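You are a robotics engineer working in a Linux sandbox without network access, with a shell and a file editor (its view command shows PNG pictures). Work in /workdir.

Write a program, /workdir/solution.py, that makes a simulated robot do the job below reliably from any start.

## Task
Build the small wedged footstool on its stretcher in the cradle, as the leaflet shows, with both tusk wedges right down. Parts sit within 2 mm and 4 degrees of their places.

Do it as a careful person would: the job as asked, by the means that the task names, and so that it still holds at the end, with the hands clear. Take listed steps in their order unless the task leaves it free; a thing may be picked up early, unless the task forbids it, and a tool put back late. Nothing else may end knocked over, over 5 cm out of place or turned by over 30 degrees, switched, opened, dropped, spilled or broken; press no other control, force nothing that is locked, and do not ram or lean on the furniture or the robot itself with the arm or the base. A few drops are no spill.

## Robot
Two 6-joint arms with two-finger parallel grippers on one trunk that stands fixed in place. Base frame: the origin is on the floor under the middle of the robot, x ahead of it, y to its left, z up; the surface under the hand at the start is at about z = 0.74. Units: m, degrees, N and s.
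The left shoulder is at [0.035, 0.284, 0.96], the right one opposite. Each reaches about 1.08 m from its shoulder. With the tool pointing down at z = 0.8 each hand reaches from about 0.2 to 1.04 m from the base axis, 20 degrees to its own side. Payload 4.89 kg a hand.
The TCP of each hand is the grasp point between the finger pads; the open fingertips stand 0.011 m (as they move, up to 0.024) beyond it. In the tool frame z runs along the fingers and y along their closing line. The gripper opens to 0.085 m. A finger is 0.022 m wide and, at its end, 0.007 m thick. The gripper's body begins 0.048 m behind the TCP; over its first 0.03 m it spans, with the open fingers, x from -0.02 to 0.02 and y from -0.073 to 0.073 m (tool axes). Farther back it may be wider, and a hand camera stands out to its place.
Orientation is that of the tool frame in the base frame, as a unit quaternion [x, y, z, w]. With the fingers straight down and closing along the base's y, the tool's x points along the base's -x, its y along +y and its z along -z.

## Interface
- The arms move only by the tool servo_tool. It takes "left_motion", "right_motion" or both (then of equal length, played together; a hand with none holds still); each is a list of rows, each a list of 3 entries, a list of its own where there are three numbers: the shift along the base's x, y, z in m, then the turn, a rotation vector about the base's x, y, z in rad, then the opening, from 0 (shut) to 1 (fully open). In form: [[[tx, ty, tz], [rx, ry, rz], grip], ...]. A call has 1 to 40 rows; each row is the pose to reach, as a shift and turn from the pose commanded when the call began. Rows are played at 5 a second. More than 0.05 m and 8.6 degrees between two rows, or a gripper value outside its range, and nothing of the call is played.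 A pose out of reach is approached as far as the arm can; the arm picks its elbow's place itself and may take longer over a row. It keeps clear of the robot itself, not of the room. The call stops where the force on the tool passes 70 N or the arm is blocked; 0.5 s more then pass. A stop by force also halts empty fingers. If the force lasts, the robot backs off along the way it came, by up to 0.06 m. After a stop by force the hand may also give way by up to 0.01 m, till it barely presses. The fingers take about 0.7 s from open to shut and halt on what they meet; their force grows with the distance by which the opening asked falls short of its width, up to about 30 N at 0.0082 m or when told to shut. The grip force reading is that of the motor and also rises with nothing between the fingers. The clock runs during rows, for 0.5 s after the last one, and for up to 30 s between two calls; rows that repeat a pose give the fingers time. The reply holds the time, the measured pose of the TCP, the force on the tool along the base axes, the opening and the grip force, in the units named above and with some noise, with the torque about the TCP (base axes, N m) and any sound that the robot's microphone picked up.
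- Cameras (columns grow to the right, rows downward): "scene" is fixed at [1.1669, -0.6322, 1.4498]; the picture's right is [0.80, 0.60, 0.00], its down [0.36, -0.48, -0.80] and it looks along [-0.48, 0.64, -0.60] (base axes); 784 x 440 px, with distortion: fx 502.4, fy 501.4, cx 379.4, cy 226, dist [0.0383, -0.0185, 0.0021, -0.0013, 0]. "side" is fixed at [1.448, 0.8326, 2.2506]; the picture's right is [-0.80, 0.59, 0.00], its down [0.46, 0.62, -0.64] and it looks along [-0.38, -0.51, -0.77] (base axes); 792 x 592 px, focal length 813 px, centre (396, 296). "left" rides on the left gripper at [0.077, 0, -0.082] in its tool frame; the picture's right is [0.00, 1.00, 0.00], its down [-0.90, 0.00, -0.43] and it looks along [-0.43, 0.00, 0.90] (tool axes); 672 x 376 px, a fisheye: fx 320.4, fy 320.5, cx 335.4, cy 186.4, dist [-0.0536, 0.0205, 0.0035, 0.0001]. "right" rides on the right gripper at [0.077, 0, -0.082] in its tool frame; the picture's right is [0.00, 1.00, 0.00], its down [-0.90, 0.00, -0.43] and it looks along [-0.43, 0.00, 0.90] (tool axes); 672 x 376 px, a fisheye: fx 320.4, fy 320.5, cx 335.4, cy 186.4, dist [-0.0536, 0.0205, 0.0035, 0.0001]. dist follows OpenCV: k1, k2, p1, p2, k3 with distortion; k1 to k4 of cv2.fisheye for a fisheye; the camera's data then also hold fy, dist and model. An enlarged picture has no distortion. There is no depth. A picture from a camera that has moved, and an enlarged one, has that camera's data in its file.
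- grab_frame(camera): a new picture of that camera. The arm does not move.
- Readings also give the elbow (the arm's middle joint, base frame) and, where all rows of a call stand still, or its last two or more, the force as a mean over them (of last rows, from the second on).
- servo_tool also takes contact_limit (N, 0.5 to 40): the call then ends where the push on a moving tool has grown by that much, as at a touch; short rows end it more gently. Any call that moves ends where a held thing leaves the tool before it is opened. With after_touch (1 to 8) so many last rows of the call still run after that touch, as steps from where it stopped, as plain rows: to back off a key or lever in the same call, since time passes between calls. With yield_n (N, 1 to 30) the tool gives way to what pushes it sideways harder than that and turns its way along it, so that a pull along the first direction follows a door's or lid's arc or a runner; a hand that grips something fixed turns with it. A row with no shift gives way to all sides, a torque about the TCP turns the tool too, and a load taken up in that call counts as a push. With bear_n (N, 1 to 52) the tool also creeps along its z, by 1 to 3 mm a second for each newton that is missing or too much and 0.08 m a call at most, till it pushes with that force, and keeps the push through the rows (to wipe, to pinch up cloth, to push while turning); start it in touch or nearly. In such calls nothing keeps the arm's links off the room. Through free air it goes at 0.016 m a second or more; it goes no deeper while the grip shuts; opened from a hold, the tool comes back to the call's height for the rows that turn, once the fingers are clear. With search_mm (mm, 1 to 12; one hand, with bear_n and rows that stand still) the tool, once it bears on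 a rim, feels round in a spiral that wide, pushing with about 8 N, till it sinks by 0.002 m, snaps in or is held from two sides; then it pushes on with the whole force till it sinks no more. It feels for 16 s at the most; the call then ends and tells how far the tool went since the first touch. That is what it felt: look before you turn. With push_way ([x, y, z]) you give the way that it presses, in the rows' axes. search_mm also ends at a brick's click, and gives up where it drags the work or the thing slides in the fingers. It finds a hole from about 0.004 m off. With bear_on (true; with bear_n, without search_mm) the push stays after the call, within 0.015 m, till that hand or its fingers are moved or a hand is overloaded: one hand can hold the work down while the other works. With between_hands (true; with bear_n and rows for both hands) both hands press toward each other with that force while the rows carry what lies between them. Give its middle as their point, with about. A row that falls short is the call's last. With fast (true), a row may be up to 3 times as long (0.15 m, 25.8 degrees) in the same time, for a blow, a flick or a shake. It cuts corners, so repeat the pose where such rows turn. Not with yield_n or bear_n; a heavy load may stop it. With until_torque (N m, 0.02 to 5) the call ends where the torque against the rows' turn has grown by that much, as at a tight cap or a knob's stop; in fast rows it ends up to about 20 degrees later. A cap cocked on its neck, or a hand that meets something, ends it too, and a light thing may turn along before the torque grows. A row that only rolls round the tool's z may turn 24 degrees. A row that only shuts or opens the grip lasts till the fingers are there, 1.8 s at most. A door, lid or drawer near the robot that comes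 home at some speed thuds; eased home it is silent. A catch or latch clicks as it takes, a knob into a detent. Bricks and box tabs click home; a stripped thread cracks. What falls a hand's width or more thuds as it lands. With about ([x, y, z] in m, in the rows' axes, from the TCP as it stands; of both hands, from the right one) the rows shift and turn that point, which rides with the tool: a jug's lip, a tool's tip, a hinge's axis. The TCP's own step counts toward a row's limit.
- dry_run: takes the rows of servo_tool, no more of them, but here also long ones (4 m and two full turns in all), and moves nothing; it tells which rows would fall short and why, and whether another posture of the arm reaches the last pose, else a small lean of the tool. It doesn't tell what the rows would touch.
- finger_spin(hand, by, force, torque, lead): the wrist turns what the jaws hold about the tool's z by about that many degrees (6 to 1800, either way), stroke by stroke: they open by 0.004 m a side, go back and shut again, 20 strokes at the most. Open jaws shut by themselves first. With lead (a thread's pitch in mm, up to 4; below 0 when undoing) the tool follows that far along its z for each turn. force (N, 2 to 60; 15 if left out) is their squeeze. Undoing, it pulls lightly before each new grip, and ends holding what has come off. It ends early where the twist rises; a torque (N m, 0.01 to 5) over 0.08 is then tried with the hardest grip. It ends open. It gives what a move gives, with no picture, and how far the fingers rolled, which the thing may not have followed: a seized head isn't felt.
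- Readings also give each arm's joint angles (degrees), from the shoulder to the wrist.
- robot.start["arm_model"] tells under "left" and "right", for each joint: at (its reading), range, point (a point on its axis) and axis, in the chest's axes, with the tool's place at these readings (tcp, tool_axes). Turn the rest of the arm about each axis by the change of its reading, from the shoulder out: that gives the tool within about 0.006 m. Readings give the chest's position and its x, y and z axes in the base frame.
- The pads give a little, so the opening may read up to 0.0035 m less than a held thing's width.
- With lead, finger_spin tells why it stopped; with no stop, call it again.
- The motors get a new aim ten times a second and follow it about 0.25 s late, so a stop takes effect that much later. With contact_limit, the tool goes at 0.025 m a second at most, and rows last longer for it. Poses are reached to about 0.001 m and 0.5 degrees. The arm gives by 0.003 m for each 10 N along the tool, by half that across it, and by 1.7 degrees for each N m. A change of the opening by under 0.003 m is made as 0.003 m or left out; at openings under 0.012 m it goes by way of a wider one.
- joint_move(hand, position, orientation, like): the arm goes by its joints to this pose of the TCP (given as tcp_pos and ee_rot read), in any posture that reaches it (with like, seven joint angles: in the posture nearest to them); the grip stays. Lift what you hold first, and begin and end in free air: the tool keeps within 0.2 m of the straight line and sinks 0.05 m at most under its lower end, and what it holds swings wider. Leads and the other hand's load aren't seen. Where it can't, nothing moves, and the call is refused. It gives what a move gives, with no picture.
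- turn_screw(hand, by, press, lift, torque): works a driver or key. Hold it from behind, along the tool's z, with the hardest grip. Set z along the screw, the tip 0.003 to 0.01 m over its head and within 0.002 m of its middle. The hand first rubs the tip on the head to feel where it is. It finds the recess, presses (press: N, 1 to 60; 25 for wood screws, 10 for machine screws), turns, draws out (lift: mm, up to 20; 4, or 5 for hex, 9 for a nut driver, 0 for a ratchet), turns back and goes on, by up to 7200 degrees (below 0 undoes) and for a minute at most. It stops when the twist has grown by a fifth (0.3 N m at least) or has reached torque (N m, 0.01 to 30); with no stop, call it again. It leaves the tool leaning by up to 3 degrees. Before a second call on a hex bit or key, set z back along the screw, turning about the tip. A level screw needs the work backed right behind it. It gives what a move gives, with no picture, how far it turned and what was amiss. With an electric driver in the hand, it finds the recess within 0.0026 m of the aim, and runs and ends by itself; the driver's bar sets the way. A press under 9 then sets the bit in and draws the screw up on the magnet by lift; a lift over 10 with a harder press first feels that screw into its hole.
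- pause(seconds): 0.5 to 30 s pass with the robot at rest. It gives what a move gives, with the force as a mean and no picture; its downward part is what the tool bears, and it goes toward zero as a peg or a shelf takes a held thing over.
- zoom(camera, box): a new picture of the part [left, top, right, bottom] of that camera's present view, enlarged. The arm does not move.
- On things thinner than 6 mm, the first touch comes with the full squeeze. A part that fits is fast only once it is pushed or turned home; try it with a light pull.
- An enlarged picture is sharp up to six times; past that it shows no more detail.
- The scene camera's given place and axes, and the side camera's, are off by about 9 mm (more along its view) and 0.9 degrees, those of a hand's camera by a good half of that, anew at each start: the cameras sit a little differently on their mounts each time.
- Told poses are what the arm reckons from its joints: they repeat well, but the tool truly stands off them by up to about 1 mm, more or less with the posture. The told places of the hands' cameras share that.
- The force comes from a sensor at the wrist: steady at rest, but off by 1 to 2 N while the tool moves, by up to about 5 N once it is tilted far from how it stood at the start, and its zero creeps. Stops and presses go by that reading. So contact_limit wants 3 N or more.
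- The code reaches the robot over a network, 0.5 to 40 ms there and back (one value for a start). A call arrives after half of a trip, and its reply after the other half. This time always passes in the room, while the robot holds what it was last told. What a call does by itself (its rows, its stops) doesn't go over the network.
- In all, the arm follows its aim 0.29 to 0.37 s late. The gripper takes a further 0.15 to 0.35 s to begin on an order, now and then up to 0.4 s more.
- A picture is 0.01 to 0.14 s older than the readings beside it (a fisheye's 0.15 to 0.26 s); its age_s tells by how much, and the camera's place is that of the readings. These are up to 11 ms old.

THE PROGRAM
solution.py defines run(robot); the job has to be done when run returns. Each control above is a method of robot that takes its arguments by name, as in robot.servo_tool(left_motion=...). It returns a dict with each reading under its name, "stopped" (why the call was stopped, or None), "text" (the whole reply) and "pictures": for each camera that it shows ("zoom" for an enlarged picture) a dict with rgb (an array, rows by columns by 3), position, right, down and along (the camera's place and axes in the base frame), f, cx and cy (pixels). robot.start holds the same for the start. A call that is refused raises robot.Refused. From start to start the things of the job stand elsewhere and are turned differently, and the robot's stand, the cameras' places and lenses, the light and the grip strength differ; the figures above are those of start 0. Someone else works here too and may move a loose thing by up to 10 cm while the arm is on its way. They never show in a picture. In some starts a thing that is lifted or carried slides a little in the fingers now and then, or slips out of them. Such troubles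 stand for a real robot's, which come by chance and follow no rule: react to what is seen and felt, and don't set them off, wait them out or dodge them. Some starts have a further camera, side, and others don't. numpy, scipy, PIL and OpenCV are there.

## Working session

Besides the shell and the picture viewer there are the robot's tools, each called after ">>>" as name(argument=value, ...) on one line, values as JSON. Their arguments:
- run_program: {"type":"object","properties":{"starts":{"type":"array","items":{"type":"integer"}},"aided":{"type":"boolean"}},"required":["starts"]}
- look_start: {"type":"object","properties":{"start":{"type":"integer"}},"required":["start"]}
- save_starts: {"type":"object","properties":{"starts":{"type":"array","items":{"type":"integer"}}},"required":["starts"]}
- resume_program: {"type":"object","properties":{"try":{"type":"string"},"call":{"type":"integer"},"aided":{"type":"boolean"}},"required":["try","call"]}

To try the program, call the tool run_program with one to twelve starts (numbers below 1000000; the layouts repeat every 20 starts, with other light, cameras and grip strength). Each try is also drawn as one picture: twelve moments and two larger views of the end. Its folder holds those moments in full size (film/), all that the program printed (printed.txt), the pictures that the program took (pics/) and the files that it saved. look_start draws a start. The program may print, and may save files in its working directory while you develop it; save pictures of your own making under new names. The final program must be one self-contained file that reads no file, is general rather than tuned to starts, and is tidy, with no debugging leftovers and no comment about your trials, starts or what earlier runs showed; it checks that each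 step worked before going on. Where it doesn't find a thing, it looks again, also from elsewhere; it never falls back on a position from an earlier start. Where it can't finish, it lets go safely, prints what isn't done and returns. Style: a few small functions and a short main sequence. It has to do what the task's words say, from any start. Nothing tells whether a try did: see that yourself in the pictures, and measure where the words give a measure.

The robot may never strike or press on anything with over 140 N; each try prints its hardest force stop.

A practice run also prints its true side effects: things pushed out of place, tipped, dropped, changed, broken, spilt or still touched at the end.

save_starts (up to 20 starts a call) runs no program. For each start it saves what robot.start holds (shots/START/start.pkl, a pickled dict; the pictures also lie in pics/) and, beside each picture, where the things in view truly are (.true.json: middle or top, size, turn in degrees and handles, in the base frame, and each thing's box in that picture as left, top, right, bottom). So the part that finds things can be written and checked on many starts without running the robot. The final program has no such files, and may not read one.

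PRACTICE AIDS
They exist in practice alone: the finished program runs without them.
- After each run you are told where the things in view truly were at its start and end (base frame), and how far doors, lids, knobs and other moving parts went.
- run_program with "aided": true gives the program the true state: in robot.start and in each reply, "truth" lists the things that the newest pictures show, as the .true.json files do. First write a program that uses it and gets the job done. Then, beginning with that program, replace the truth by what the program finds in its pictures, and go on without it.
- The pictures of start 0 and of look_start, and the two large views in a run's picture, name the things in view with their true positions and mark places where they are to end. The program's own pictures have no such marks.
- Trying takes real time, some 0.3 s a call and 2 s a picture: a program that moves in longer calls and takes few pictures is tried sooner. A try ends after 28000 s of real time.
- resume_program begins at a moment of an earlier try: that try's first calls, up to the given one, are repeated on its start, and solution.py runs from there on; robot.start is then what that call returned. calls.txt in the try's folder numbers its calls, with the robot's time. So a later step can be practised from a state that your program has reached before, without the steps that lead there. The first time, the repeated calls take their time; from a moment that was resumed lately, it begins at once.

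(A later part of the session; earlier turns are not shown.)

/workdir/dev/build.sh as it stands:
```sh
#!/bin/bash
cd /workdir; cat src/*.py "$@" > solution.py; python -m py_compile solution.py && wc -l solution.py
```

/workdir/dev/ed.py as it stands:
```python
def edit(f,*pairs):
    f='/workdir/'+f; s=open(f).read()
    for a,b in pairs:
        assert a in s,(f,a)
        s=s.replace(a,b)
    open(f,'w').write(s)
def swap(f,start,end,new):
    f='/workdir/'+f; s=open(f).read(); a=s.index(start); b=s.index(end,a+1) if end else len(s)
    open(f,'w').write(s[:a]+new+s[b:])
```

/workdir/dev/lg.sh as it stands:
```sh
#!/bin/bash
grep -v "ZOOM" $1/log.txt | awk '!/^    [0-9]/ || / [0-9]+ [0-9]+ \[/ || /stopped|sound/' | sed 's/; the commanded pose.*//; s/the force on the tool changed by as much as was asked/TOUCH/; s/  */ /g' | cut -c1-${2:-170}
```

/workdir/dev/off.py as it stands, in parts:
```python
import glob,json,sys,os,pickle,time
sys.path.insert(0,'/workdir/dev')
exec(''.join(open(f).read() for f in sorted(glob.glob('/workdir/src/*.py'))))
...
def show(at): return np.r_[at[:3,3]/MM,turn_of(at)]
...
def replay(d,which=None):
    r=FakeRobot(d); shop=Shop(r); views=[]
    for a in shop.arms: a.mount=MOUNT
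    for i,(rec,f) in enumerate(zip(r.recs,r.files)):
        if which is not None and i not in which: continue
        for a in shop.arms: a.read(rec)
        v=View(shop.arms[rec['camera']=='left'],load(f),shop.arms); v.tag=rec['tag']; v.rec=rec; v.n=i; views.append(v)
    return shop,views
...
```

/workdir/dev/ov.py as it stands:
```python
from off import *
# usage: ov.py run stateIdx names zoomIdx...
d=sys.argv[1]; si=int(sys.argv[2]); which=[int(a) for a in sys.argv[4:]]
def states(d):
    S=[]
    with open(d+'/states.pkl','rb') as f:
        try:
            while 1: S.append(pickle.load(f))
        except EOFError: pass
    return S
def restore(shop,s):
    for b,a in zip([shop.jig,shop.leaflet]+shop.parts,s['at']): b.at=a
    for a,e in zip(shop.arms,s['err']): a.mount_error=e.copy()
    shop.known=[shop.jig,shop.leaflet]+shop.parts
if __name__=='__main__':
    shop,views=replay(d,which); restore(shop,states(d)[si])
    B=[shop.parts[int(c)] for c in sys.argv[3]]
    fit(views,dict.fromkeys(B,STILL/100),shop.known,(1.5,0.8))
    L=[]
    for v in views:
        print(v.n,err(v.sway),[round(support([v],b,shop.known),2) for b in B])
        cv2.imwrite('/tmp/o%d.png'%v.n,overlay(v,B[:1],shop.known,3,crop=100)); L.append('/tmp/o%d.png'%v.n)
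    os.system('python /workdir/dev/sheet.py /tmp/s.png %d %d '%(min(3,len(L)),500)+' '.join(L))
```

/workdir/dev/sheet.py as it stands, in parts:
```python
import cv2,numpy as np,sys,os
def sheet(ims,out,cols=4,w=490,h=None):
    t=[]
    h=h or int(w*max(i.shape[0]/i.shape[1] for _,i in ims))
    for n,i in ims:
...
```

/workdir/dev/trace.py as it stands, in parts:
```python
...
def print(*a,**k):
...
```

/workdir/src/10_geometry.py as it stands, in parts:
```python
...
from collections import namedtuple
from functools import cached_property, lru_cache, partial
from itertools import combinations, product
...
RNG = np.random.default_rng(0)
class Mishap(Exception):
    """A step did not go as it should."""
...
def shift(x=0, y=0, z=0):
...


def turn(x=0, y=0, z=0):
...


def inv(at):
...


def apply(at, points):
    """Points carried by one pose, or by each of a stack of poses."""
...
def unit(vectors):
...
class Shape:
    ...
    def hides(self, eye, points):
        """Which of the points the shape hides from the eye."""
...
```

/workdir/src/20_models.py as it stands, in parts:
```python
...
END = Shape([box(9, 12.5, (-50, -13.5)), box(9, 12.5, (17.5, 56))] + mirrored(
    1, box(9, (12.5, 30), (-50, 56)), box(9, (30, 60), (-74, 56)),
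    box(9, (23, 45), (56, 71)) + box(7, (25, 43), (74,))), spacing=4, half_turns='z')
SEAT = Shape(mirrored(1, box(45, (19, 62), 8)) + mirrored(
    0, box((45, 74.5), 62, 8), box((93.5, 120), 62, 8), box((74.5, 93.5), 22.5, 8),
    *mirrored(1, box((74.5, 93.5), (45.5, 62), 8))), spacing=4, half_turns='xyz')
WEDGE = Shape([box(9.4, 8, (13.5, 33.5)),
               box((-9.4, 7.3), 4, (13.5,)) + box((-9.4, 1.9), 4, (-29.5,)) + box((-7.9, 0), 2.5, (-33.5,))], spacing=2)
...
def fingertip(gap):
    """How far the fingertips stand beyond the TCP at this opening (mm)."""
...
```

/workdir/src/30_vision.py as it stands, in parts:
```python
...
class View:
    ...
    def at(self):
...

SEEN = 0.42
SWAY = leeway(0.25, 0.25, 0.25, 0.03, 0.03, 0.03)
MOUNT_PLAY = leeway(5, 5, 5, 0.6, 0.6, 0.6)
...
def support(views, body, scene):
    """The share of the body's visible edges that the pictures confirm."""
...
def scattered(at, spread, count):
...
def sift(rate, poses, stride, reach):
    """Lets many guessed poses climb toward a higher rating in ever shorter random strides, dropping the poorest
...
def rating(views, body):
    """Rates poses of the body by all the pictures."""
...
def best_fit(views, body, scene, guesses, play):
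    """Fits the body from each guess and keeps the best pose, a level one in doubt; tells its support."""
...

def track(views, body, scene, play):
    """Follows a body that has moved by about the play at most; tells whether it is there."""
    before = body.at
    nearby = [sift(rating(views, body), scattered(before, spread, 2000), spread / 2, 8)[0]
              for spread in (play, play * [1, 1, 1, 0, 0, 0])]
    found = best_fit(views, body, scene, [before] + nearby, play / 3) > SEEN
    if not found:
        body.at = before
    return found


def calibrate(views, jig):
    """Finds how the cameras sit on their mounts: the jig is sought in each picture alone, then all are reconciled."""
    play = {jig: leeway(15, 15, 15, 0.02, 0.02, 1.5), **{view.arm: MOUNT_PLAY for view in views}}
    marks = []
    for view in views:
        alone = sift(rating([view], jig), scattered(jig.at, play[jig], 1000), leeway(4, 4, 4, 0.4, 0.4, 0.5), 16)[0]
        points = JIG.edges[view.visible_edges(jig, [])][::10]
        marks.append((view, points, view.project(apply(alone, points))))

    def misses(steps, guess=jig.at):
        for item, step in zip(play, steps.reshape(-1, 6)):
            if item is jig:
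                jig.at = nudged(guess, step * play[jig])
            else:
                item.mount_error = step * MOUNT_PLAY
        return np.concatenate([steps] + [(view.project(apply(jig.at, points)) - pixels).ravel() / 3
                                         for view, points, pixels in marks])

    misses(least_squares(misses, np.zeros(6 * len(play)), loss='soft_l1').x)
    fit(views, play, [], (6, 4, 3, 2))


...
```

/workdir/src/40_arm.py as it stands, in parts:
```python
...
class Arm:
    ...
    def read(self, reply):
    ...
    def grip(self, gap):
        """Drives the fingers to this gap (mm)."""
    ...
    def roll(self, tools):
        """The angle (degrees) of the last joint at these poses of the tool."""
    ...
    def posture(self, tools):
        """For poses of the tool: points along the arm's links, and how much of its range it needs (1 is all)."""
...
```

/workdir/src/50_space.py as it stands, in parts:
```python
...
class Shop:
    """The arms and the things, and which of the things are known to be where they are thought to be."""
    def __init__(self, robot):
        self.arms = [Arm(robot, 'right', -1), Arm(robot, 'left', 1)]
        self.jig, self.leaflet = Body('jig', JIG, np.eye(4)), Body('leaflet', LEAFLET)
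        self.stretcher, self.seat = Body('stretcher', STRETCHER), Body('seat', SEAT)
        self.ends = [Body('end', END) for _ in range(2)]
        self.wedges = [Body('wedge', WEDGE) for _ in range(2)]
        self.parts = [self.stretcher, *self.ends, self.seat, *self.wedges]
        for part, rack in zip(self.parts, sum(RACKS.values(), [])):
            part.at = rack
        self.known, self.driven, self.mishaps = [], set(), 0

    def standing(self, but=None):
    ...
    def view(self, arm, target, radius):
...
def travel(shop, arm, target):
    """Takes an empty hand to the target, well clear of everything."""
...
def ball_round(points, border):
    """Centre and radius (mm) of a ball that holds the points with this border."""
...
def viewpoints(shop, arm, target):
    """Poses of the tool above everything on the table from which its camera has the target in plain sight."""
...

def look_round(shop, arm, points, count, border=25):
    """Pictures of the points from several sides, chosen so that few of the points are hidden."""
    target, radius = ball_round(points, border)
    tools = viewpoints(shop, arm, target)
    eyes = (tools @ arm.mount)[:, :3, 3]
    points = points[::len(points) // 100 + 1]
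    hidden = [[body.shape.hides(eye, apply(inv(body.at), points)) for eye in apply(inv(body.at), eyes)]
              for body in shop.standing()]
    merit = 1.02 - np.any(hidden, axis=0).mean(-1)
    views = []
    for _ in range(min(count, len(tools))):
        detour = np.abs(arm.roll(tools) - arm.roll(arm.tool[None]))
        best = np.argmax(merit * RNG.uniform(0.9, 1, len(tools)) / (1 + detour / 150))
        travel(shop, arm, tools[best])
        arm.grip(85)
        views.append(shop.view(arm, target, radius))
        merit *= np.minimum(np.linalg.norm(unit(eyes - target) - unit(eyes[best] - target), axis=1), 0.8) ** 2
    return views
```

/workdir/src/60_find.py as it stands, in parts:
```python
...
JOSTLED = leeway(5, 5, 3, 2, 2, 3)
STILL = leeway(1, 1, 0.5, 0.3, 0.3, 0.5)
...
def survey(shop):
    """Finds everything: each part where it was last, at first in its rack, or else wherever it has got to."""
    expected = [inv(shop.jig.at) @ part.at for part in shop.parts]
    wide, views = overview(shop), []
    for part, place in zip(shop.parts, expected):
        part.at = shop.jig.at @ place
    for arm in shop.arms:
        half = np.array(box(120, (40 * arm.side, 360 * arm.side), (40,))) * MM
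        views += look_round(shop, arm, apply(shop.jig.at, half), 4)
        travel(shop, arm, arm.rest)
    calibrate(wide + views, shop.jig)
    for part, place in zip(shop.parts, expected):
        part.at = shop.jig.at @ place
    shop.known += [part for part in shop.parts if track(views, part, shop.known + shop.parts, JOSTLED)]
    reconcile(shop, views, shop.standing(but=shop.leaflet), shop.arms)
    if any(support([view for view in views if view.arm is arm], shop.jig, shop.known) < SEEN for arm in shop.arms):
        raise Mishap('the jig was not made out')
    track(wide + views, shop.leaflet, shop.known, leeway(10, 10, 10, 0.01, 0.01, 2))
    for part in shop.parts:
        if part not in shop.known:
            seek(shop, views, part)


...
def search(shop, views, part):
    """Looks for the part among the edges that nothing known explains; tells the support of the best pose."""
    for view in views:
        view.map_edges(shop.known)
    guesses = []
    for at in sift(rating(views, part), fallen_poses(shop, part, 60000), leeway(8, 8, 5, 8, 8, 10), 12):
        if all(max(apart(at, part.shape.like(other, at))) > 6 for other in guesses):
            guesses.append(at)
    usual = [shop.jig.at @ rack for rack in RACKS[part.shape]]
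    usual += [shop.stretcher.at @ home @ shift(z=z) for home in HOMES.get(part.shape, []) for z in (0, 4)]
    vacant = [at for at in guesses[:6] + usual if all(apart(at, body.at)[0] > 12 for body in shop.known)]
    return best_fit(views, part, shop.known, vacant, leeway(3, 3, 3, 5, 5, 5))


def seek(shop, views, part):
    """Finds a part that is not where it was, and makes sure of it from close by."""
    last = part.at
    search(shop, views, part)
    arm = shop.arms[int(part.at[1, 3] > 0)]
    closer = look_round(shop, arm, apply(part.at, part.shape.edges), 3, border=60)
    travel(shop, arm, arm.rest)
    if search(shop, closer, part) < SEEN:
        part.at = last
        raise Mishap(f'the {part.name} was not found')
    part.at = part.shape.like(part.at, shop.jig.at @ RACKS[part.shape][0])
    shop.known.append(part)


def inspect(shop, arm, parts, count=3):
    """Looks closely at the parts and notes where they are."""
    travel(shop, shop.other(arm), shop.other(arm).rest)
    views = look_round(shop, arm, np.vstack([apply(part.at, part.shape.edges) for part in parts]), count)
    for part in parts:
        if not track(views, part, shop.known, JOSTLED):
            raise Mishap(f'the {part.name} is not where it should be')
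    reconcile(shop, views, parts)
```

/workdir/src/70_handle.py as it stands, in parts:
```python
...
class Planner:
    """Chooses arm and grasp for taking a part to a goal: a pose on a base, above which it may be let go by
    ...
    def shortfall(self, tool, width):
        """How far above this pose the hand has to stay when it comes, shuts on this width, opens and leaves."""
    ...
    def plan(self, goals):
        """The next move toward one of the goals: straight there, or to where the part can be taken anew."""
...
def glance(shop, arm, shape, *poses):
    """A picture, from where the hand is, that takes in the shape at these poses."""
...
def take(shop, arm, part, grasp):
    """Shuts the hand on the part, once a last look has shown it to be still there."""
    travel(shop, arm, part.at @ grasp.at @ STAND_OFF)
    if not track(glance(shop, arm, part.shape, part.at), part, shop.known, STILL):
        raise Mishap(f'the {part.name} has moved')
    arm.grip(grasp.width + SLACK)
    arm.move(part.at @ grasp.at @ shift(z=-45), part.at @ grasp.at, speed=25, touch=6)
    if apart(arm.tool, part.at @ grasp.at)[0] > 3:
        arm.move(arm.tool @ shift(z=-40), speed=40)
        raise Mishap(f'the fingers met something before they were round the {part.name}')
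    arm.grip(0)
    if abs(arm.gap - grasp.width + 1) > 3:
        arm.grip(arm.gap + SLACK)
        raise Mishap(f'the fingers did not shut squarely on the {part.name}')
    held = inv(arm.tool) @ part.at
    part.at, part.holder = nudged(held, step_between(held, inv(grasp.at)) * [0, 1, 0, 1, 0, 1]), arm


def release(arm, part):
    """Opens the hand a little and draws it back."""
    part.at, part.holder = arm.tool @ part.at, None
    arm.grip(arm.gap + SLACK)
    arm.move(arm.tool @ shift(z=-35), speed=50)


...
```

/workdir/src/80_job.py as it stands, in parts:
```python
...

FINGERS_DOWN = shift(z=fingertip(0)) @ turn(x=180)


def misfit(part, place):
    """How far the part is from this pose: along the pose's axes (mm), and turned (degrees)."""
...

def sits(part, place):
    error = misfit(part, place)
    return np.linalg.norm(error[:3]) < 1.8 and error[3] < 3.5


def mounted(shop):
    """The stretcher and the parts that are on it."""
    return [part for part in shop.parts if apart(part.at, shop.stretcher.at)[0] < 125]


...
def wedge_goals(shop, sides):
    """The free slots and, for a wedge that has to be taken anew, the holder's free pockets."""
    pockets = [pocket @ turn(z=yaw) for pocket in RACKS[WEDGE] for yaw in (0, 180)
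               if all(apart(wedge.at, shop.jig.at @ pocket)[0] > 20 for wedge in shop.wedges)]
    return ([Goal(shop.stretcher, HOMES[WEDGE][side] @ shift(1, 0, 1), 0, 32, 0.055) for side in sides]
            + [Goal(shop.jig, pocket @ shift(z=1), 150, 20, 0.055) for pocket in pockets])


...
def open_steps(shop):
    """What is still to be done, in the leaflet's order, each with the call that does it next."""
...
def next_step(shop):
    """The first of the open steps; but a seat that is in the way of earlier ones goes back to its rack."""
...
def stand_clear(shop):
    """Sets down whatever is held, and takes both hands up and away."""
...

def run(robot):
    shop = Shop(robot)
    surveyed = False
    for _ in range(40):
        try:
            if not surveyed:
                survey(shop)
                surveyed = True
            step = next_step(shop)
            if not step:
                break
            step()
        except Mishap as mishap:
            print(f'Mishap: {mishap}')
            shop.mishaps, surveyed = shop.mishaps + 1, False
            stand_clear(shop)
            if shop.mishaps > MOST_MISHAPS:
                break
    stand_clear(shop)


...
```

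View /tmp/s.png

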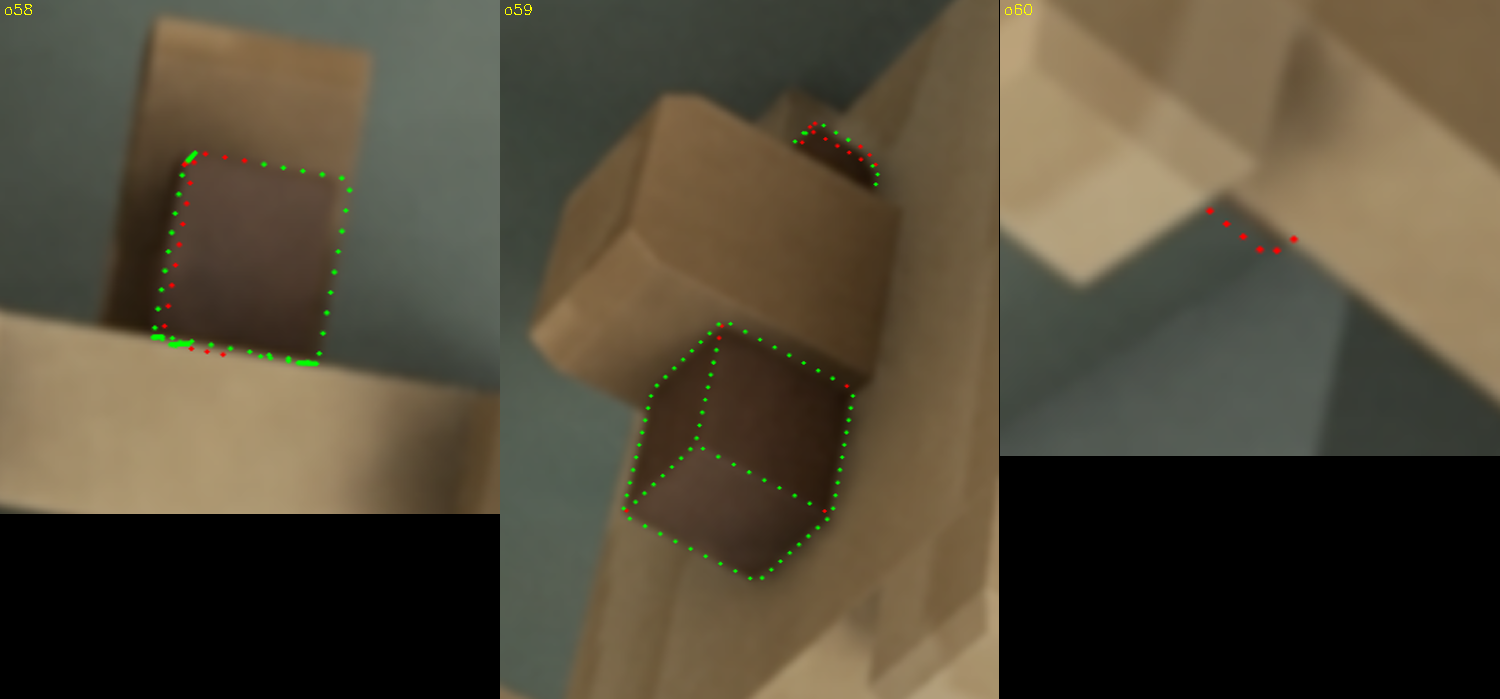

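```bash
cd /workdir && cat > /tmp/e.py <<'E'
import sys; sys.path.insert(0,'/workdir/dev')
from ed import *
edit('src/30_vision.py',
 ("SEEN = 0.42\n","SEEN, SURE = 0.42, 0.55\n"))
swap('src/30_vision.py','def track(','def calibrate','''def track(views, body, scene, play):
    """Follows a body that has moved by about the play at most; tells its support."""
    before = body.at
    nearby = [sift(rating(views, body), scattered(before, spread, 2000), spread / 2, 8)[0]
              for spread in (play, play * [1, 1, 1, 0, 0, 0])]
    confirmed = best_fit(views, body, scene, [before] + nearby, play / 3)
    if confirmed < SEEN:
        body.at = before
    return confirmed


''')
swap('src/50_space.py','def look_round(',None,'''def look_round(shop, arm, clouds, count, border=25):
    """Pictures of the clouds of points from several sides, chosen so that none of the clouds is hidden."""
    target, radius = ball_round(np.vstack(clouds), border)
    tools = viewpoints(shop, arm, target)
    eyes = (tools @ arm.mount)[:, :3, 3]
    points = np.vstack([RNG.choice(cloud, 80) for cloud in clouds])
    hidden = [[body.shape.hides(eye, apply(inv(body.at), points)) for eye in apply(inv(body.at), eyes)]
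              for body in shop.standing()]
    merit = np.prod(1.02 - np.any(hidden, axis=0).reshape(-1, len(clouds), 80).mean(2), axis=1) ** (1 / len(clouds))
    views = []
    for _ in range(min(count, len(tools))):
        detour = np.abs(arm.roll(tools) - arm.roll(arm.tool[None]))
        best = np.argmax(merit * RNG.uniform(0.9, 1, len(tools)) / (1 + detour / 200))
        travel(shop, arm, tools[best])
        arm.grip(85)
        views.append(shop.view(arm, target, radius))
        merit *= np.minimum(np.linalg.norm(unit(eyes - target) - unit(eyes[best] - target), axis=1), 0.8) ** 2
    return views


''')
edit('src/60_find.py',
 ("look_round(shop, arm, apply(shop.jig.at, half), 4)","look_round(shop, arm, [apply(shop.jig.at, half)], 4)"),
 ("shop.known + shop.parts, JOSTLED)]","shop.known + shop.parts, JOSTLED) > SURE]"),
 ("look_round(shop, arm, apply(part.at, part.shape.edges), 3, border=60)","look_round(shop, arm, [apply(part.at, part.shape.edges)], 3, border=60)"),
 ("np.vstack([apply(part.at, part.shape.edges) for part in parts]), count)","[apply(part.at, part.shape.edges) for part in parts], count)"),
 ("if not track(views, part, shop.known, JOSTLED):","if track(views, part, shop.known, JOSTLED) < SEEN:"),
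 ("guesses[:6] + usual if","guesses[:6] + usual + [part.at] if"),
 )
edit('src/70_handle.py',
 ("if not track(glance(shop, arm, part.shape, part.at), part, shop.known, STILL):","if track(glance(shop, arm, part.shape, part.at), part, shop.known, STILL) < SEEN:"),
 ("    release(arm, part)\n    inspect(shop, arm, [part] + base)","    release(arm, part)\n    part.at = goal.base.at @ goal.offset\n    inspect(shop, arm, [part] + base)"),
 ("    held = inv(arm.tool) @ part.at\n","    shop.driven.discard(part)\n    held = inv(arm.tool) @ part.at\n"),
 )
swap('src/80_job.py','def sits(','def mounted','''def sits(part, place):
    return (misfit(part, place) < SITTING[part.shape]).all()


''')
edit('src/80_job.py',("FINGERS_DOWN = shift(z=fingertip(0)) @ turn(x=180)\n","FINGERS_DOWN = shift(z=fingertip(0)) @ turn(x=180)\nSITTING = {END: [2.2, 3, 3, 3.5], WEDGE: [3, 3, 1.8, 4], SEAT: [3, 3, 1.8, 3.5]}\n"))
swap('src/80_job.py','def run(',None,'''def build(shop):
    """Takes stock, and does step after step, each checked by a look, till none is left."""
    stand_clear(shop)
    survey(shop)
    for _ in range(MOST_STEPS):
        step = next_step(shop)
        if not step:
            return stand_clear(shop)
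        step()
    raise Mishap('the work makes no headway')


def run(robot):
    shop = Shop(robot)
    while shop.mishaps < MOST_MISHAPS:
        try:
            build(shop)
            return print('The footstool is built.')
        except (Mishap, robot.Refused) as mishap:
            print(f'Mishap: {mishap}')
            shop.mishaps += 1
    with suppress(Mishap, robot.Refused):
        stand_clear(shop)
    print('Not done:', ', '.join(open_steps(shop)) or 'the last check')


MOST_MISHAPS, MOST_STEPS = 4, 16
''')
edit('src/10_geometry.py',("from functools","from contextlib import suppress\nfrom functools"))
E
python /tmp/e.py; grep -n "standing\b\|def standing" src/*.py | head -20
```

```text
src/50_space.py:46:    def standing(self, but=None):
src/50_space.py:50:        return Relief(self.jig, self.standing(but), margin)
src/50_space.py:59:        things = cKDTree(np.vstack([apply(body.at, body.shape.cloud) for body in self.standing()]))
src/50_space.py:115:              for body in shop.standing()]
src/60_find.py:46:    reconcile(shop, views, shop.standing(but=shop.leaflet), shop.arms)
```

```bash
cd /workdir && cat > /tmp/e.py <<'E'
import sys; sys.path.insert(0,'/workdir/dev')
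from ed import *
edit('src/50_space.py',("self.known, self.driven, self.mishaps = [], set(), 0","self.known, self.driven, self.mishaps = [self.jig], set(), 0"))
E
python /tmp/e.py; cat > dev/p1.py <<'E'
from ov import *
d='../runs/012_start4'
shop,views=replay(d,[0]); S=states(d); restore(shop,S[4])
for a in shop.arms: a.tool=a.rest
for w in shop.wedges:
  for sides in ({0},{1}):
    t=time.time(); p=Planner(shop,w).plan(wedge_goals(shop,sides))
    print(show(w.at),sides,p and (round(p.cost),p.arm.name,show(p.grasp.at),p.grasp.width,p.goal.base.name,show(p.goal.offset)),round(time.time()-t,1))
    if p:
        T=p.goal.base.at@p.goal.offset@p.grasp.at
        print('   tool',show(T),T[:3,2],'short',Planner(shop,w).shortfall(T,p.grasp.width),p.arm.posture(T[None])[1])
E
cd dev; python p1.py
```

```text
Traceback (most recent call last):
  File "/workdir/dev/p1.py", line 1, in <module>
    from ov import *
  File "/workdir/dev/ov.py", line 3, in <module>
    d=sys.argv[1]; si=int(sys.argv[2]); which=[int(a) for a in sys.argv[4:]]
      ~~~~~~~~^^^
IndexError: list index out of range
```

```bash
cd /workdir/dev; python - <<'E'
s=open('ov.py').read()
l="d=sys.argv[1]; si=int(sys.argv[2]); which=[int(a) for a in sys.argv[4:]]\n"
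s=s.replace(l,'').replace("if __name__=='__main__':\n","if __name__=='__main__':\n    "+l)
open('ov.py','w').write(s)
E
python p1.py
```

```text
[ 939.68 -271.1   787.63   -0.      0.     89.63] {0} (123, 'right', array([  5.  ,   0.  ,  39.87, 180.  ,   0.  ,   0.  ]), 16, 'stretcher', array([-103.5,    0. ,    2.5,    0. ,    0. ,  180. ])) 0.2
   tool [ 839.41  -89.    868.98  127.12 -127.43   -0.  ] [-0. -0. -1.] short 0.018652631451194668 [0.93]
[ 939.68 -271.1   787.63   -0.      0.     89.63] {1} (178, 'right', array([ -0.  ,   8.14,  45.85, 116.4 , 116.4 , -20.53]), 18.7, 'stretcher', array([103.5,   0. ,   2.5,   0. ,   0. ,   0. ])) 0.1
   tool [831.79 123.02 874.97   0.19 160.    -0.03] [ 0.34 -0.   -0.94] short 0.031739749937598094 [0.97]
[ 939.62 -210.99  787.66    0.     -0.     89.69] {0} (133, 'right', array([  2.16,   0.  ,  39.62, 179.32,   0.  ,  15.69]), 16, 'stretcher', array([-103.5,    0. ,    2.5,    0. ,    0. ,  180. ])) 0.1
   tool [ 839.42  -86.15  868.73  121.9  -122.19   10.66] [-0.   -0.17 -0.98] short 0.022211277688352515 [0.96]
[ 939.62 -210.99  787.66    0.     -0.     89.69] {1} (176, 'right', array([ -0.  ,   8.14,  45.85, 116.4 , 116.4 , -20.53]), 18.7, 'stretcher', array([103.5,   0. ,   2.5,   0. ,   0. ,   0. ])) 0.1
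   tool [831.79 123.02 874.97   0.19 160.    -0.03] [ 0.34 -0.   -0.94] short 0.031739749937598094 [0.97]
```

```bash
cd /workdir && sed -i 's/shift(1, 0, 1), 0, 32, 0.055/shift(1, 0, 1), 0, 36, 0.055/' src/80_job.py && dev/build.sh dev/rec.py dev/trace.py
```

```text
1249 solution.py
```

>>> run_program(starts=[1,2,3,4,5,6,7,9,10,12,13,14], aided=true)

```text
start 1: the program ran to its end; ended at 697 s after 272 calls; force stops 0; side effects: none; picture: runs/013_start1/film.png
truly, at the start (base frame, m): stool end middle [0.73, -0.195, 0.826], turned 90.0 degrees; stool end middle [0.705, 0.36, 0.826], turned -180.0 degrees; tusk wedge middle [0.89, -0.22, 0.788], turned 90.0 degrees; tusk wedge middle [0.89, -0.16, 0.788], turned 90.0 degrees; stool seat middle [0.855, 0.365, 0.772], turned 90.0 degrees; footstool leaflet middle [0.522, 0.07, 0.873], turned 90.0 degrees; stool stretcher middle [0.79, 0.07, 0.828], turned 90.0 degrees
truly, at the end (base frame, m): stool end middle [0.79, -0.014, 0.826], turned 90.0 degrees; stool end middle [0.79, 0.154, 0.826], turned -90.0 degrees; tusk wedge middle [0.791, 0.173, 0.829], turned 90.0 degrees; tusk wedge middle [0.789, -0.033, 0.829], turned -90.0 degrees; stool seat middle [0.79, 0.07, 0.89], turned 90.0 degrees; footstool leaflet middle [0.522, 0.07, 0.873], turned 90.0 degrees
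truly, parts that move: veneer press platen slides from 0 (shut) to 50 (open) mm: 0 at the start, 0 to 0 on the way, 0 at the end
The footstool is built.
time 696.8 pictures 73 cpu 47

start 2: the program ran to its end; ended at 829 s after 346 calls; force stops 0; side effects: none; picture: runs/013_start2/film.png
truly, at the start (base frame, m): stool end middle [0.68, -0.295, 0.826], turned 90.0 degrees; stool end middle [0.655, 0.26, 0.826], turned -180.0 degrees; tusk wedge middle [0.84, -0.32, 0.788], turned 90.0 degrees; tusk wedge middle [0.84, -0.26, 0.788], turned 90.0 degrees; stool seat middle [0.805, 0.265, 0.772], turned 90.0 degrees; footstool leaflet middle [0.473, -0.008, 0.873], turned 90.0 degrees; stool stretcher middle [0.74, -0.03, 0.828], turned 90.0 degrees
truly, at the end (base frame, m): stool end middle [0.739, -0.113, 0.826], turned 90.0 degrees; stool end middle [0.739, 0.056, 0.826], turned 90.0 degrees; tusk wedge middle [0.74, -0.132, 0.829], turned -92.0 degrees; tusk wedge middle [0.74, 0.074, 0.829], turned 90.0 degrees; stool seat middle [0.739, -0.029, 0.89], turned 90.0 degrees
truly, parts that move: veneer press platen slides from 0 (shut) to 50 (open) mm: 0 at the start, 0 to 0 on the way, 0 at the end
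Mishap: stopped in row 11 (left hand): the held thing left the tool; the commanded pose is now the measured one
The footstool is built.
time 829.2 pictures 97 cpu 72

start 3: the program ran to its end; ended at 654 s after 266 calls; force stops 0; side effects: none; picture: runs/013_start3/film.png
truly, at the start (base frame, m): stool end middle [0.73, -0.295, 0.826], turned 90.0 degrees; stool end middle [0.705, 0.26, 0.826], turned -180.0 degrees; tusk wedge middle [0.89, -0.32, 0.788], turned 90.0 degrees; tusk wedge middle [0.89, -0.26, 0.788], turned 90.0 degrees; stool seat middle [0.855, 0.265, 0.772], turned 90.0 degrees; footstool leaflet middle [0.527, -0.034, 0.873], turned 90.0 degrees
truly, at the end (base frame, m): stool end middle [0.79, -0.114, 0.826], turned 90.0 degrees; stool end middle [0.791, 0.055, 0.826], turned 90.0 degrees; tusk wedge middle [0.79, 0.073, 0.829], turned 90.0 degrees; tusk wedge middle [0.789, -0.133, 0.829], turned -90.0 degrees; stool seat middle [0.79, -0.03, 0.89], turned 90.0 degrees
truly, parts that move: veneer press platen slides from 0 (shut) to 50 (open) mm: 0 at the start, 0 to 0 on the way, 0 at the end
The footstool is built.
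time 653.9 pictures 73 cpu 48

start 4: the program ran to its end; ended at 667 s after 269 calls; force stops 0; side effects: none; picture: runs/013_start4/film.png
truly, at the start (base frame, m): stool end middle [0.78, -0.245, 0.826], turned 90.0 degrees; stool end middle [0.755, 0.31, 0.826], turned -180.0 degrees; tusk wedge middle [0.94, -0.27, 0.788], turned 90.0 degrees; tusk wedge middle [0.94, -0.21, 0.788], turned 90.0 degrees; stool seat middle [0.905, 0.315, 0.772], turned 90.0 degrees; footstool leaflet middle [0.572, 0.02, 0.873], turned 90.0 degrees
truly, at the end (base frame, m): stool end middle [0.84, -0.065, 0.826], turned 90.0 degrees; stool end middle [0.84, 0.104, 0.826], turned 90.0 degrees; tusk wedge middle [0.84, -0.084, 0.829], turned -90.0 degrees; tusk wedge middle [0.839, 0.123, 0.829], turned 91.0 degrees; stool seat middle [0.84, 0.02, 0.89], turned 90.0 degrees
The footstool is built.
time 667.2 pictures 73 cpu 47

start 5: the program ran to its end; ended at 659 s after 269 calls; force stops 0; side effects: none; picture: runs/013_start5/film.png
truly, at the start (base frame, m): stool end middle [0.73, -0.345, 0.826], turned 90.0 degrees; stool end middle [0.705, 0.21, 0.826], turned -180.0 degrees; tusk wedge middle [0.89, -0.37, 0.788], turned 90.0 degrees; tusk wedge middle [0.89, -0.31, 0.788], turned 90.0 degrees; stool seat middle [0.855, 0.215, 0.772], turned 90.0 degrees; footstool leaflet middle [0.522, -0.08, 0.873], turned 90.0 degrees; stool stretcher middle [0.79, -0.08, 0.828], turned 90.0 degrees
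truly, at the end (base frame, m): stool end middle [0.79, -0.165, 0.826], turned 90.0 degrees; stool end middle [0.789, 0.004, 0.826], turned 90.0 degrees; tusk wedge middle [0.789, 0.023, 0.829], turned 89.0 degrees; tusk wedge middle [0.791, -0.183, 0.829], turned -90.0 degrees; stool seat middle [0.79, -0.08, 0.89], turned 90.0 degrees; footstool leaflet middle [0.522, -0.08, 0.873], turned 90.0 degrees
truly, parts that move: veneer press platen slides from 0 (shut) to 50 (open) mm: 0 at the start, 0 to 0 on the way, 0 at the end
The footstool is built.
time 659.0 pictures 73 cpu 46

start 6: the program ran to its end; ended at 815 s after 329 calls; force stops 0; side effects: none; picture: runs/013_start6/film.png
truly, at the start (base frame, m): stool end middle [0.68, -0.295, 0.826], turned 90.0 degrees; stool end middle [0.655, 0.26, 0.826], turned -180.0 degrees; tusk wedge middle [0.84, -0.32, 0.788], turned 90.0 degrees; tusk wedge middle [0.84, -0.26, 0.788], turned 90.0 degrees; stool seat middle [0.805, 0.265, 0.772], turned 90.0 degrees; footstool leaflet middle [0.472, -0.03, 0.873], turned 90.0 degrees; stool stretcher middle [0.74, -0.03, 0.828], turned 90.0 degrees; footstool jig board middle [0.76, -0.03, 0.783], turned 90.0 degrees
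truly, at the end (base frame, m): stool end middle [0.74, -0.114, 0.826], turned 90.0 degrees; stool end middle [0.739, 0.054, 0.826], turned 90.0 degrees; tusk wedge middle [0.74, -0.134, 0.829], turned -90.0 degrees; tusk wedge middle [0.74, 0.073, 0.829], turned 90.0 degrees; stool seat middle [0.74, -0.031, 0.89], turned 90.0 degrees
truly, parts that move: veneer press platen slides from 0 (shut) to 50 (open) mm: 0 at the start, 0 to 0 on the way, 0 at the end; veneer press wheel turns from 0 (shut) to 1500 (open) degrees: 0 at the start, 0 to 0 on the way, 0 at the end
Mishap: stopped in row 12 (left hand): the held thing left the tool; the commanded pose is now the measured one
The footstool is built.
time 814.6 pictures 93 cpu 73

start 7: the program ran to its end; ended at 678 s after 270 calls; force stops 0; side effects: none; picture: runs/013_start7/film.png
truly, at the start (base frame, m): stool end middle [0.73, -0.345, 0.826], turned 90.0 degrees; stool end middle [0.705, 0.21, 0.826], turned -180.0 degrees; tusk wedge middle [0.89, -0.37, 0.788], turned 90.0 degrees; tusk wedge middle [0.89, -0.31, 0.788], turned 90.0 degrees; stool seat middle [0.855, 0.215, 0.772], turned 90.0 degrees; footstool leaflet middle [0.522, -0.08, 0.873], turned 90.0 degrees; stool stretcher middle [0.79, -0.08, 0.828], turned 90.0 degrees
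truly, at the end (base frame, m): stool end middle [0.79, -0.165, 0.826], turned 90.0 degrees; stool end middle [0.79, 0.004, 0.826], turned 90.0 degrees; tusk wedge middle [0.789, 0.023, 0.829], turned 90.0 degrees; tusk wedge middle [0.79, -0.183, 0.829], turned -90.0 degrees; stool seat middle [0.79, -0.08, 0.89], turned 90.0 degrees; footstool leaflet middle [0.522, -0.08, 0.873], turned 90.0 degrees
truly, parts that move: veneer press platen slides from 0 (shut) to 50 (open) mm: 0 at the start, 0 to 0 on the way, 0 at the end
The footstool is built.
time 678.1 pictures 73 cpu 47

start 9: the program ran to its end; ended at 662 s after 273 calls; force stops 0; side effects: none; picture: runs/013_start9/film.png
truly, at the start (base frame, m): stool end middle [0.73, -0.345, 0.826], turned 90.0 degrees; stool end middle [0.705, 0.21, 0.826], turned -180.0 degrees; tusk wedge middle [0.89, -0.37, 0.788], turned 90.0 degrees; tusk wedge middle [0.89, -0.31, 0.788], turned 90.0 degrees; stool seat middle [0.855, 0.215, 0.772], turned 90.0 degrees; footstool leaflet middle [0.522, -0.08, 0.873], turned 90.0 degrees; stool stretcher middle [0.79, -0.08, 0.828], turned 90.0 degrees
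truly, at the end (base frame, m): stool end middle [0.79, -0.164, 0.826], turned 90.0 degrees; stool end middle [0.79, 0.005, 0.826], turned -90.0 degrees; tusk wedge middle [0.79, 0.024, 0.829], turned 90.0 degrees; tusk wedge middle [0.79, -0.183, 0.829], turned -90.0 degrees; stool seat middle [0.79, -0.08, 0.89], turned 90.0 degrees; footstool leaflet middle [0.522, -0.08, 0.873], turned 90.0 degrees
truly, parts that move: veneer press platen slides from 0 (shut) to 50 (open) mm: 0 at the start, 0 to 0 on the way, 0 at the end
The footstool is built.
time 662.5 pictures 73 cpu 48

start 10: the program ran to its end; ended at 1083 s after 425 calls; force stops 0; side effects: none; picture: runs/013_start10/film.png
truly, at the start (base frame, m): stool end middle [0.68, -0.295, 0.826], turned 90.0 degrees; stool end middle [0.655, 0.26, 0.826], turned -180.0 degrees; tusk wedge middle [0.84, -0.32, 0.788], turned 90.0 degrees; tusk wedge middle [0.84, -0.26, 0.788], turned 90.0 degrees; stool seat middle [0.805, 0.265, 0.772], turned 90.0 degrees; footstool leaflet middle [0.472, -0.03, 0.873], turned 90.0 degrees; stool stretcher middle [0.74, -0.03, 0.828], turned 90.0 degrees
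truly, at the end (base frame, m): stool end middle [0.698, -0.323, 0.826], turned 90.0 degrees; stool end middle [0.698, -0.155, 0.826], turned -90.0 degrees; tusk wedge middle [0.699, -0.342, 0.829], turned -90.0 degrees; tusk wedge middle [0.698, -0.136, 0.829], turned 90.0 degrees; stool seat middle [0.737, -0.024, 0.818], turned 101.0 degrees; stool stretcher middle [0.698, -0.239, 0.828], turned 90.0 degrees; footstool jig board middle [0.718, -0.209, 0.783], turned 90.0 degrees
truly, parts that move: veneer press platen slides from 0 (shut) to 50 (open) mm: 0 at the start, 0 to 0 on the way, 0 at the end
Mishap: stopped in row 8 (right hand): the held thing left the tool; the commanded pose is now the measured one
Mishap: the seat is not where it should be
Mishap: the seat was not found
Mishap: the seat was not found
Not done: the stretcher, the wedges, the seat
time 1082.7 pictures 129 cpu 138

start 12: the program ran to its end; ended at 848 s after 330 calls; force stops 1, the hardest at 70 N; side effects: none; picture: runs/013_start12/film.png
truly, at the start (base frame, m): stool end middle [0.68, -0.295, 0.826], turned 90.0 degrees; stool end middle [0.655, 0.26, 0.826], turned -180.0 degrees; tusk wedge middle [0.84, -0.32, 0.788], turned 90.0 degrees; tusk wedge middle [0.84, -0.26, 0.788], turned 90.0 degrees; stool seat middle [0.805, 0.265, 0.772], turned 90.0 degrees; stool stretcher middle [0.74, -0.03, 0.828], turned 90.0 degrees; footstool leaflet middle [0.472, -0.03, 0.873], turned 90.0 degrees
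truly, at the end (base frame, m): stool end middle [0.646, -0.19, 0.826], turned 58.0 degrees; stool end middle [0.737, -0.047, 0.826], turned -122.0 degrees; tusk wedge middle [0.637, -0.206, 0.829], turned -122.0 degrees; tusk wedge middle [0.696, -0.282, 0.759], turned 79.0 degrees; stool seat middle [0.904, 0.097, 0.772], turned 58.0 degrees; stool stretcher middle [0.692, -0.119, 0.828], turned 58.0 degrees
truly, parts that move: veneer press platen slides from 0 (shut) to 50 (open) mm: 0 at the start, 0 to 0 on the way, 0 at the end
Mishap: stopped in row 4 (left hand): the force on the tool passed its limit at 70 N (the readings are from after the stop); the commanded pose is now the measured one
Mishap: stopped in row 2 (left hand): the held thing left the tool; the commanded pose is now the measured one
Mishap: stopped in row 22 (right hand): the held thing left the tool; the commanded pose is now the measured one
Mishap: stopped in row 22 (right hand): the held thing left the tool; the commanded pose is now the measured one
Not done: the wedges, the seat
time 847.9 pictures 94 cpu 89

start 13: the program ran to its end; ended at 711 s after 294 calls; force stops 0; side effects: none; picture: runs/013_start13/film.png
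truly, at the start (base frame, m): stool end middle [0.68, -0.295, 0.826], turned 90.0 degrees; stool end middle [0.655, 0.26, 0.826], turned -180.0 degrees; tusk wedge middle [0.84, -0.32, 0.788], turned 90.0 degrees; tusk wedge middle [0.84, -0.26, 0.788], turned 90.0 degrees; stool seat middle [0.805, 0.265, 0.772], turned 90.0 degrees; footstool leaflet middle [0.472, -0.03, 0.873], turned 90.0 degrees; stool stretcher middle [0.74, -0.03, 0.828], turned 90.0 degrees
truly, at the end (base frame, m): stool end middle [0.74, -0.114, 0.826], turned 90.0 degrees; stool end middle [0.739, 0.054, 0.826], turned 90.0 degrees; tusk wedge middle [0.741, -0.133, 0.829], turned -90.0 degrees; tusk wedge middle [0.739, 0.073, 0.829], turned 90.0 degrees; stool seat middle [0.74, -0.03, 0.89], turned 90.0 degrees
truly, parts that move: veneer press platen slides from 0 (shut) to 50 (open) mm: 0 at the start, 0 to 0 on the way, 0 at the end
The footstool is built.
time 710.5 pictures 80 cpu 52

start 14: the program ran to its end; ended at 672 s after 271 calls; force stops 0; side effects: none; picture: runs/013_start14/film.png
truly, at the start (base frame, m): stool end middle [0.68, -0.295, 0.826], turned 90.0 degrees; stool end middle [0.655, 0.26, 0.826], turned -180.0 degrees; tusk wedge middle [0.84, -0.32, 0.788], turned 90.0 degrees; tusk wedge middle [0.84, -0.26, 0.788], turned 90.0 degrees; stool seat middle [0.805, 0.265, 0.772], turned 90.0 degrees; footstool leaflet middle [0.472, -0.03, 0.873], turned 90.0 degrees; stool stretcher middle [0.74, -0.03, 0.828], turned 90.0 degrees
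truly, at the end (base frame, m): stool end middle [0.74, -0.115, 0.826], turned 90.0 degrees; stool end middle [0.74, 0.054, 0.826], turned 90.0 degrees; tusk wedge middle [0.741, -0.134, 0.829], turned -90.0 degrees; tusk wedge middle [0.74, 0.073, 0.829], turned 90.0 degrees; stool seat middle [0.74, -0.03, 0.89], turned 90.0 degrees
truly, parts that move: veneer press platen slides from 0 (shut) to 50 (open) mm: 0 at the start, 0 to 0 on the way, 0 at the end
The footstool is built.
time 672.5 pictures 73 cpu 47
```

```bash
cd /workdir; grep -n "!!" runs/013_start12/log.txt; n=$(grep -n "!!" runs/013_start12/log.txt | head -1 | cut -d: -f1); sed -n "$((n-32)),$((n+14))p" runs/013_start12/log.txt | sed 's/; the commanded pose.*//; s/  */ /g' | cut -c1-190
```

```text
153:!! Mishap: stopped in row 4 (left hand): the force on the tool passed its limit at 70 N (the readings are from after the stop); the commanded pose is now the measured one
156:!! Mishap: stopped in row 2 (left hand): the held thing left the tool; the commanded pose is now the measured one
407:!! Mishap: stopped in row 22 (right hand): the held thing left the tool; the commanded pose is now the measured one
491:!! Mishap: stopped in row 22 (right hand): the held thing left the tool; the commanded pose is now the measured one
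496:!! Not done: the wedges, the seat
497:!! time 847.9 pictures 94 cpu 89
 205.9 right 16 [ 546.1 133.4 1040.4] F [0.6, -1.0, -0.1] gap 0.0852 0.1
205.9 ZOOM 25 right inspect f 817.9
 fit stretcher 3 sup 0.67 moved [ 0.1 0.5 0.2 -0. -0. -0.1] err [ 0.5 0.6 -1.3] true [0.74, -0.03, 0.828] yaw 90.0 tilt 0
 fit end 3 sup 0.77 moved [ 0.3 2. -0.7 -0. -0.3 -0.5] err [ 0.4 0.4 -1.4] true [0.74, -0.114, 0.826] yaw 90.0 tilt 0
== STEP t 205.9 str [ 0.5 -0. 0.1 -0. 0. -0.1]
 end 0 [-0. -0.1 0. -0. 0. -0.1]
> bring [end]
 212.3 right 22 [ 530.4 -420.2 1099.7] F [0.4, 0.2, -0.1] gap 0.0852 0.0
 213.1 right 1 [ 530.4 -420. 1099.6] F [0.2, 0.3, -0.1] gap 0.0852 0.1
> inspect left [end] 2
 215.8 left 9 [ 518.3 309.9 1040. ] F [-0.3, 0.3, -0.3] gap 0.0 30.4
 218.1 left 3 [ 518.3 309.9 1040.1] F [-0.4, 0.1, 0.1] gap 0.0848 0.1
218.1 ZOOM 26 left inspect f 912.2
 222.7 left 19 [ 680. 402.9 1040.1] F [0.0, -0.3, -0.5] gap 0.0848 0.0
222.7 ZOOM 27 left inspect f 913.2
 fit end 3 sup 0.74 moved [ 0. -0.1 -0.2 0. -0. 0. ] err [-0.3 0.1 -1.1] true [0.655, 0.26, 0.826] yaw -180.0 tilt 0
> take left end grasp([ 0. -0. 54. -127. 127. 0.] w18 c0)
 228.3 left 22 [664.1 314.7 977.5] F [-0.6, 0.3, 0.0] gap 0.0848 0.0
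 232.2 left 16 [655.1 260. 938.9] F [-0.3, -0.2, -0.1] gap 0.0848 0.1
232.2 ZOOM 28 left take f 509.3
 fit end 3 sup 0.73 moved [ 0.3 0.1 -0. -0. 0. -0. ] err [ 0. 0.2 -1.1] true [0.655, 0.26, 0.826] yaw -180.0 tilt 0
 234.7 left 3 [655.1 260. 939. ] F [-0.3, 0.0, 0.0] gap 0.0283 0.2
 238.6 left 16 6 [654.5 260.2 878.7] F [0.1, -0.1, -0.1] gap 0.0283 0.0
 240.3 left 3 [654.5 260.2 878.8] F [0.4, -0.1, 0.0] gap 0.018 42.0
 245.4 left 22 [683.4 216.2 903.3] F [-3.8, 9.1, 9.3] gap 0.0283 41.9
 250.5 left 22 [715.9 162.3 906.1] F [3.0, 1.7, -14.2] gap 0.0444 41.3
 255.6 left 22 [738.4 121.4 904.6] F [-15.0, 10.6, 26.0] gap 0.0512 41.9
> lower left end goal(jig [-20. 147. 74. -0. -0. -90.])
> sight left end goal(jig [-20. 147. 74. -0. -0. -90.])
255.6 ZOOM 29 left sight f 355.4
 fit end held 3 sup 0.23 moved [13.2 -0.2 -3. -1.2 1.4 0. ] err [-32.6 -31.4 12.7] true [0.758, 0.152, 0.841] yaw 146.0 tilt 18
 257.2 left 5 [741.7 115.7 907.9] F [-7.7, 1.4, 14.7] gap 0.0 31.0 stops so far: 1, the hardest at 70 N stopped in row 4 (left hand): the force on the tool passed its limit at 70 N (the read
!! Mishap: stopped in row 4 (left hand): the force on the tool passed its limit at 70 N (the readings are from after the stop)
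> stand_clear
 258.6 left 10 [742.2 115.6 915. ] F [-2.3, 0.9, -0.5] gap 0.0 30.9 stops so far: 1, the hardest at 70 N stopped in row 2 (left hand): the held thing left the tool
!! Mishap: stopped in row 2 (left hand): the held thing left the tool
> stand_clear
 263.1 left 19 [ 529.4 419.6 1099.2] F [-0.1, -0.1, -0.6] gap 0.0 31.9 stops so far: 1, the hardest at 70 N
 265.4 left 3 [ 529.4 419.6 1099.3] F [-0.1, -0.1, -0.6] gap 0.0852 0.0 stops so far: 1, the hardest at 70 N
> survey
> overview
 267.7 right 8 [ 694. -277.2 1130.2] F [-0.2, -0.4, -0.3] gap 0.0852 0.1 stops so far: 1, the hardest at 70 N
267.7 ZOOM 30 right overview f 287.2
 269.6 right 6 [ 742.2 -260.4 1129.4] F [0.0, -0.1, 0.0] gap 0.0852 0.1 stops so far: 1, the hardest at 70 N
269.6 ZOOM 31 right overview f 287.2
 272.2 right 9 [ 529.9 -420. 1100.8] F [0.3, 0.1, 0.2] gap 0.0852 0.1 stops so far: 1, the hardest at 70 N
 274.5 left 8 [ 683.5 279.4 1130. ] F [-0.1, 0.5, 0.2] gap 0.0852 0.1 stops so far: 1, the hardest at 70 N
```

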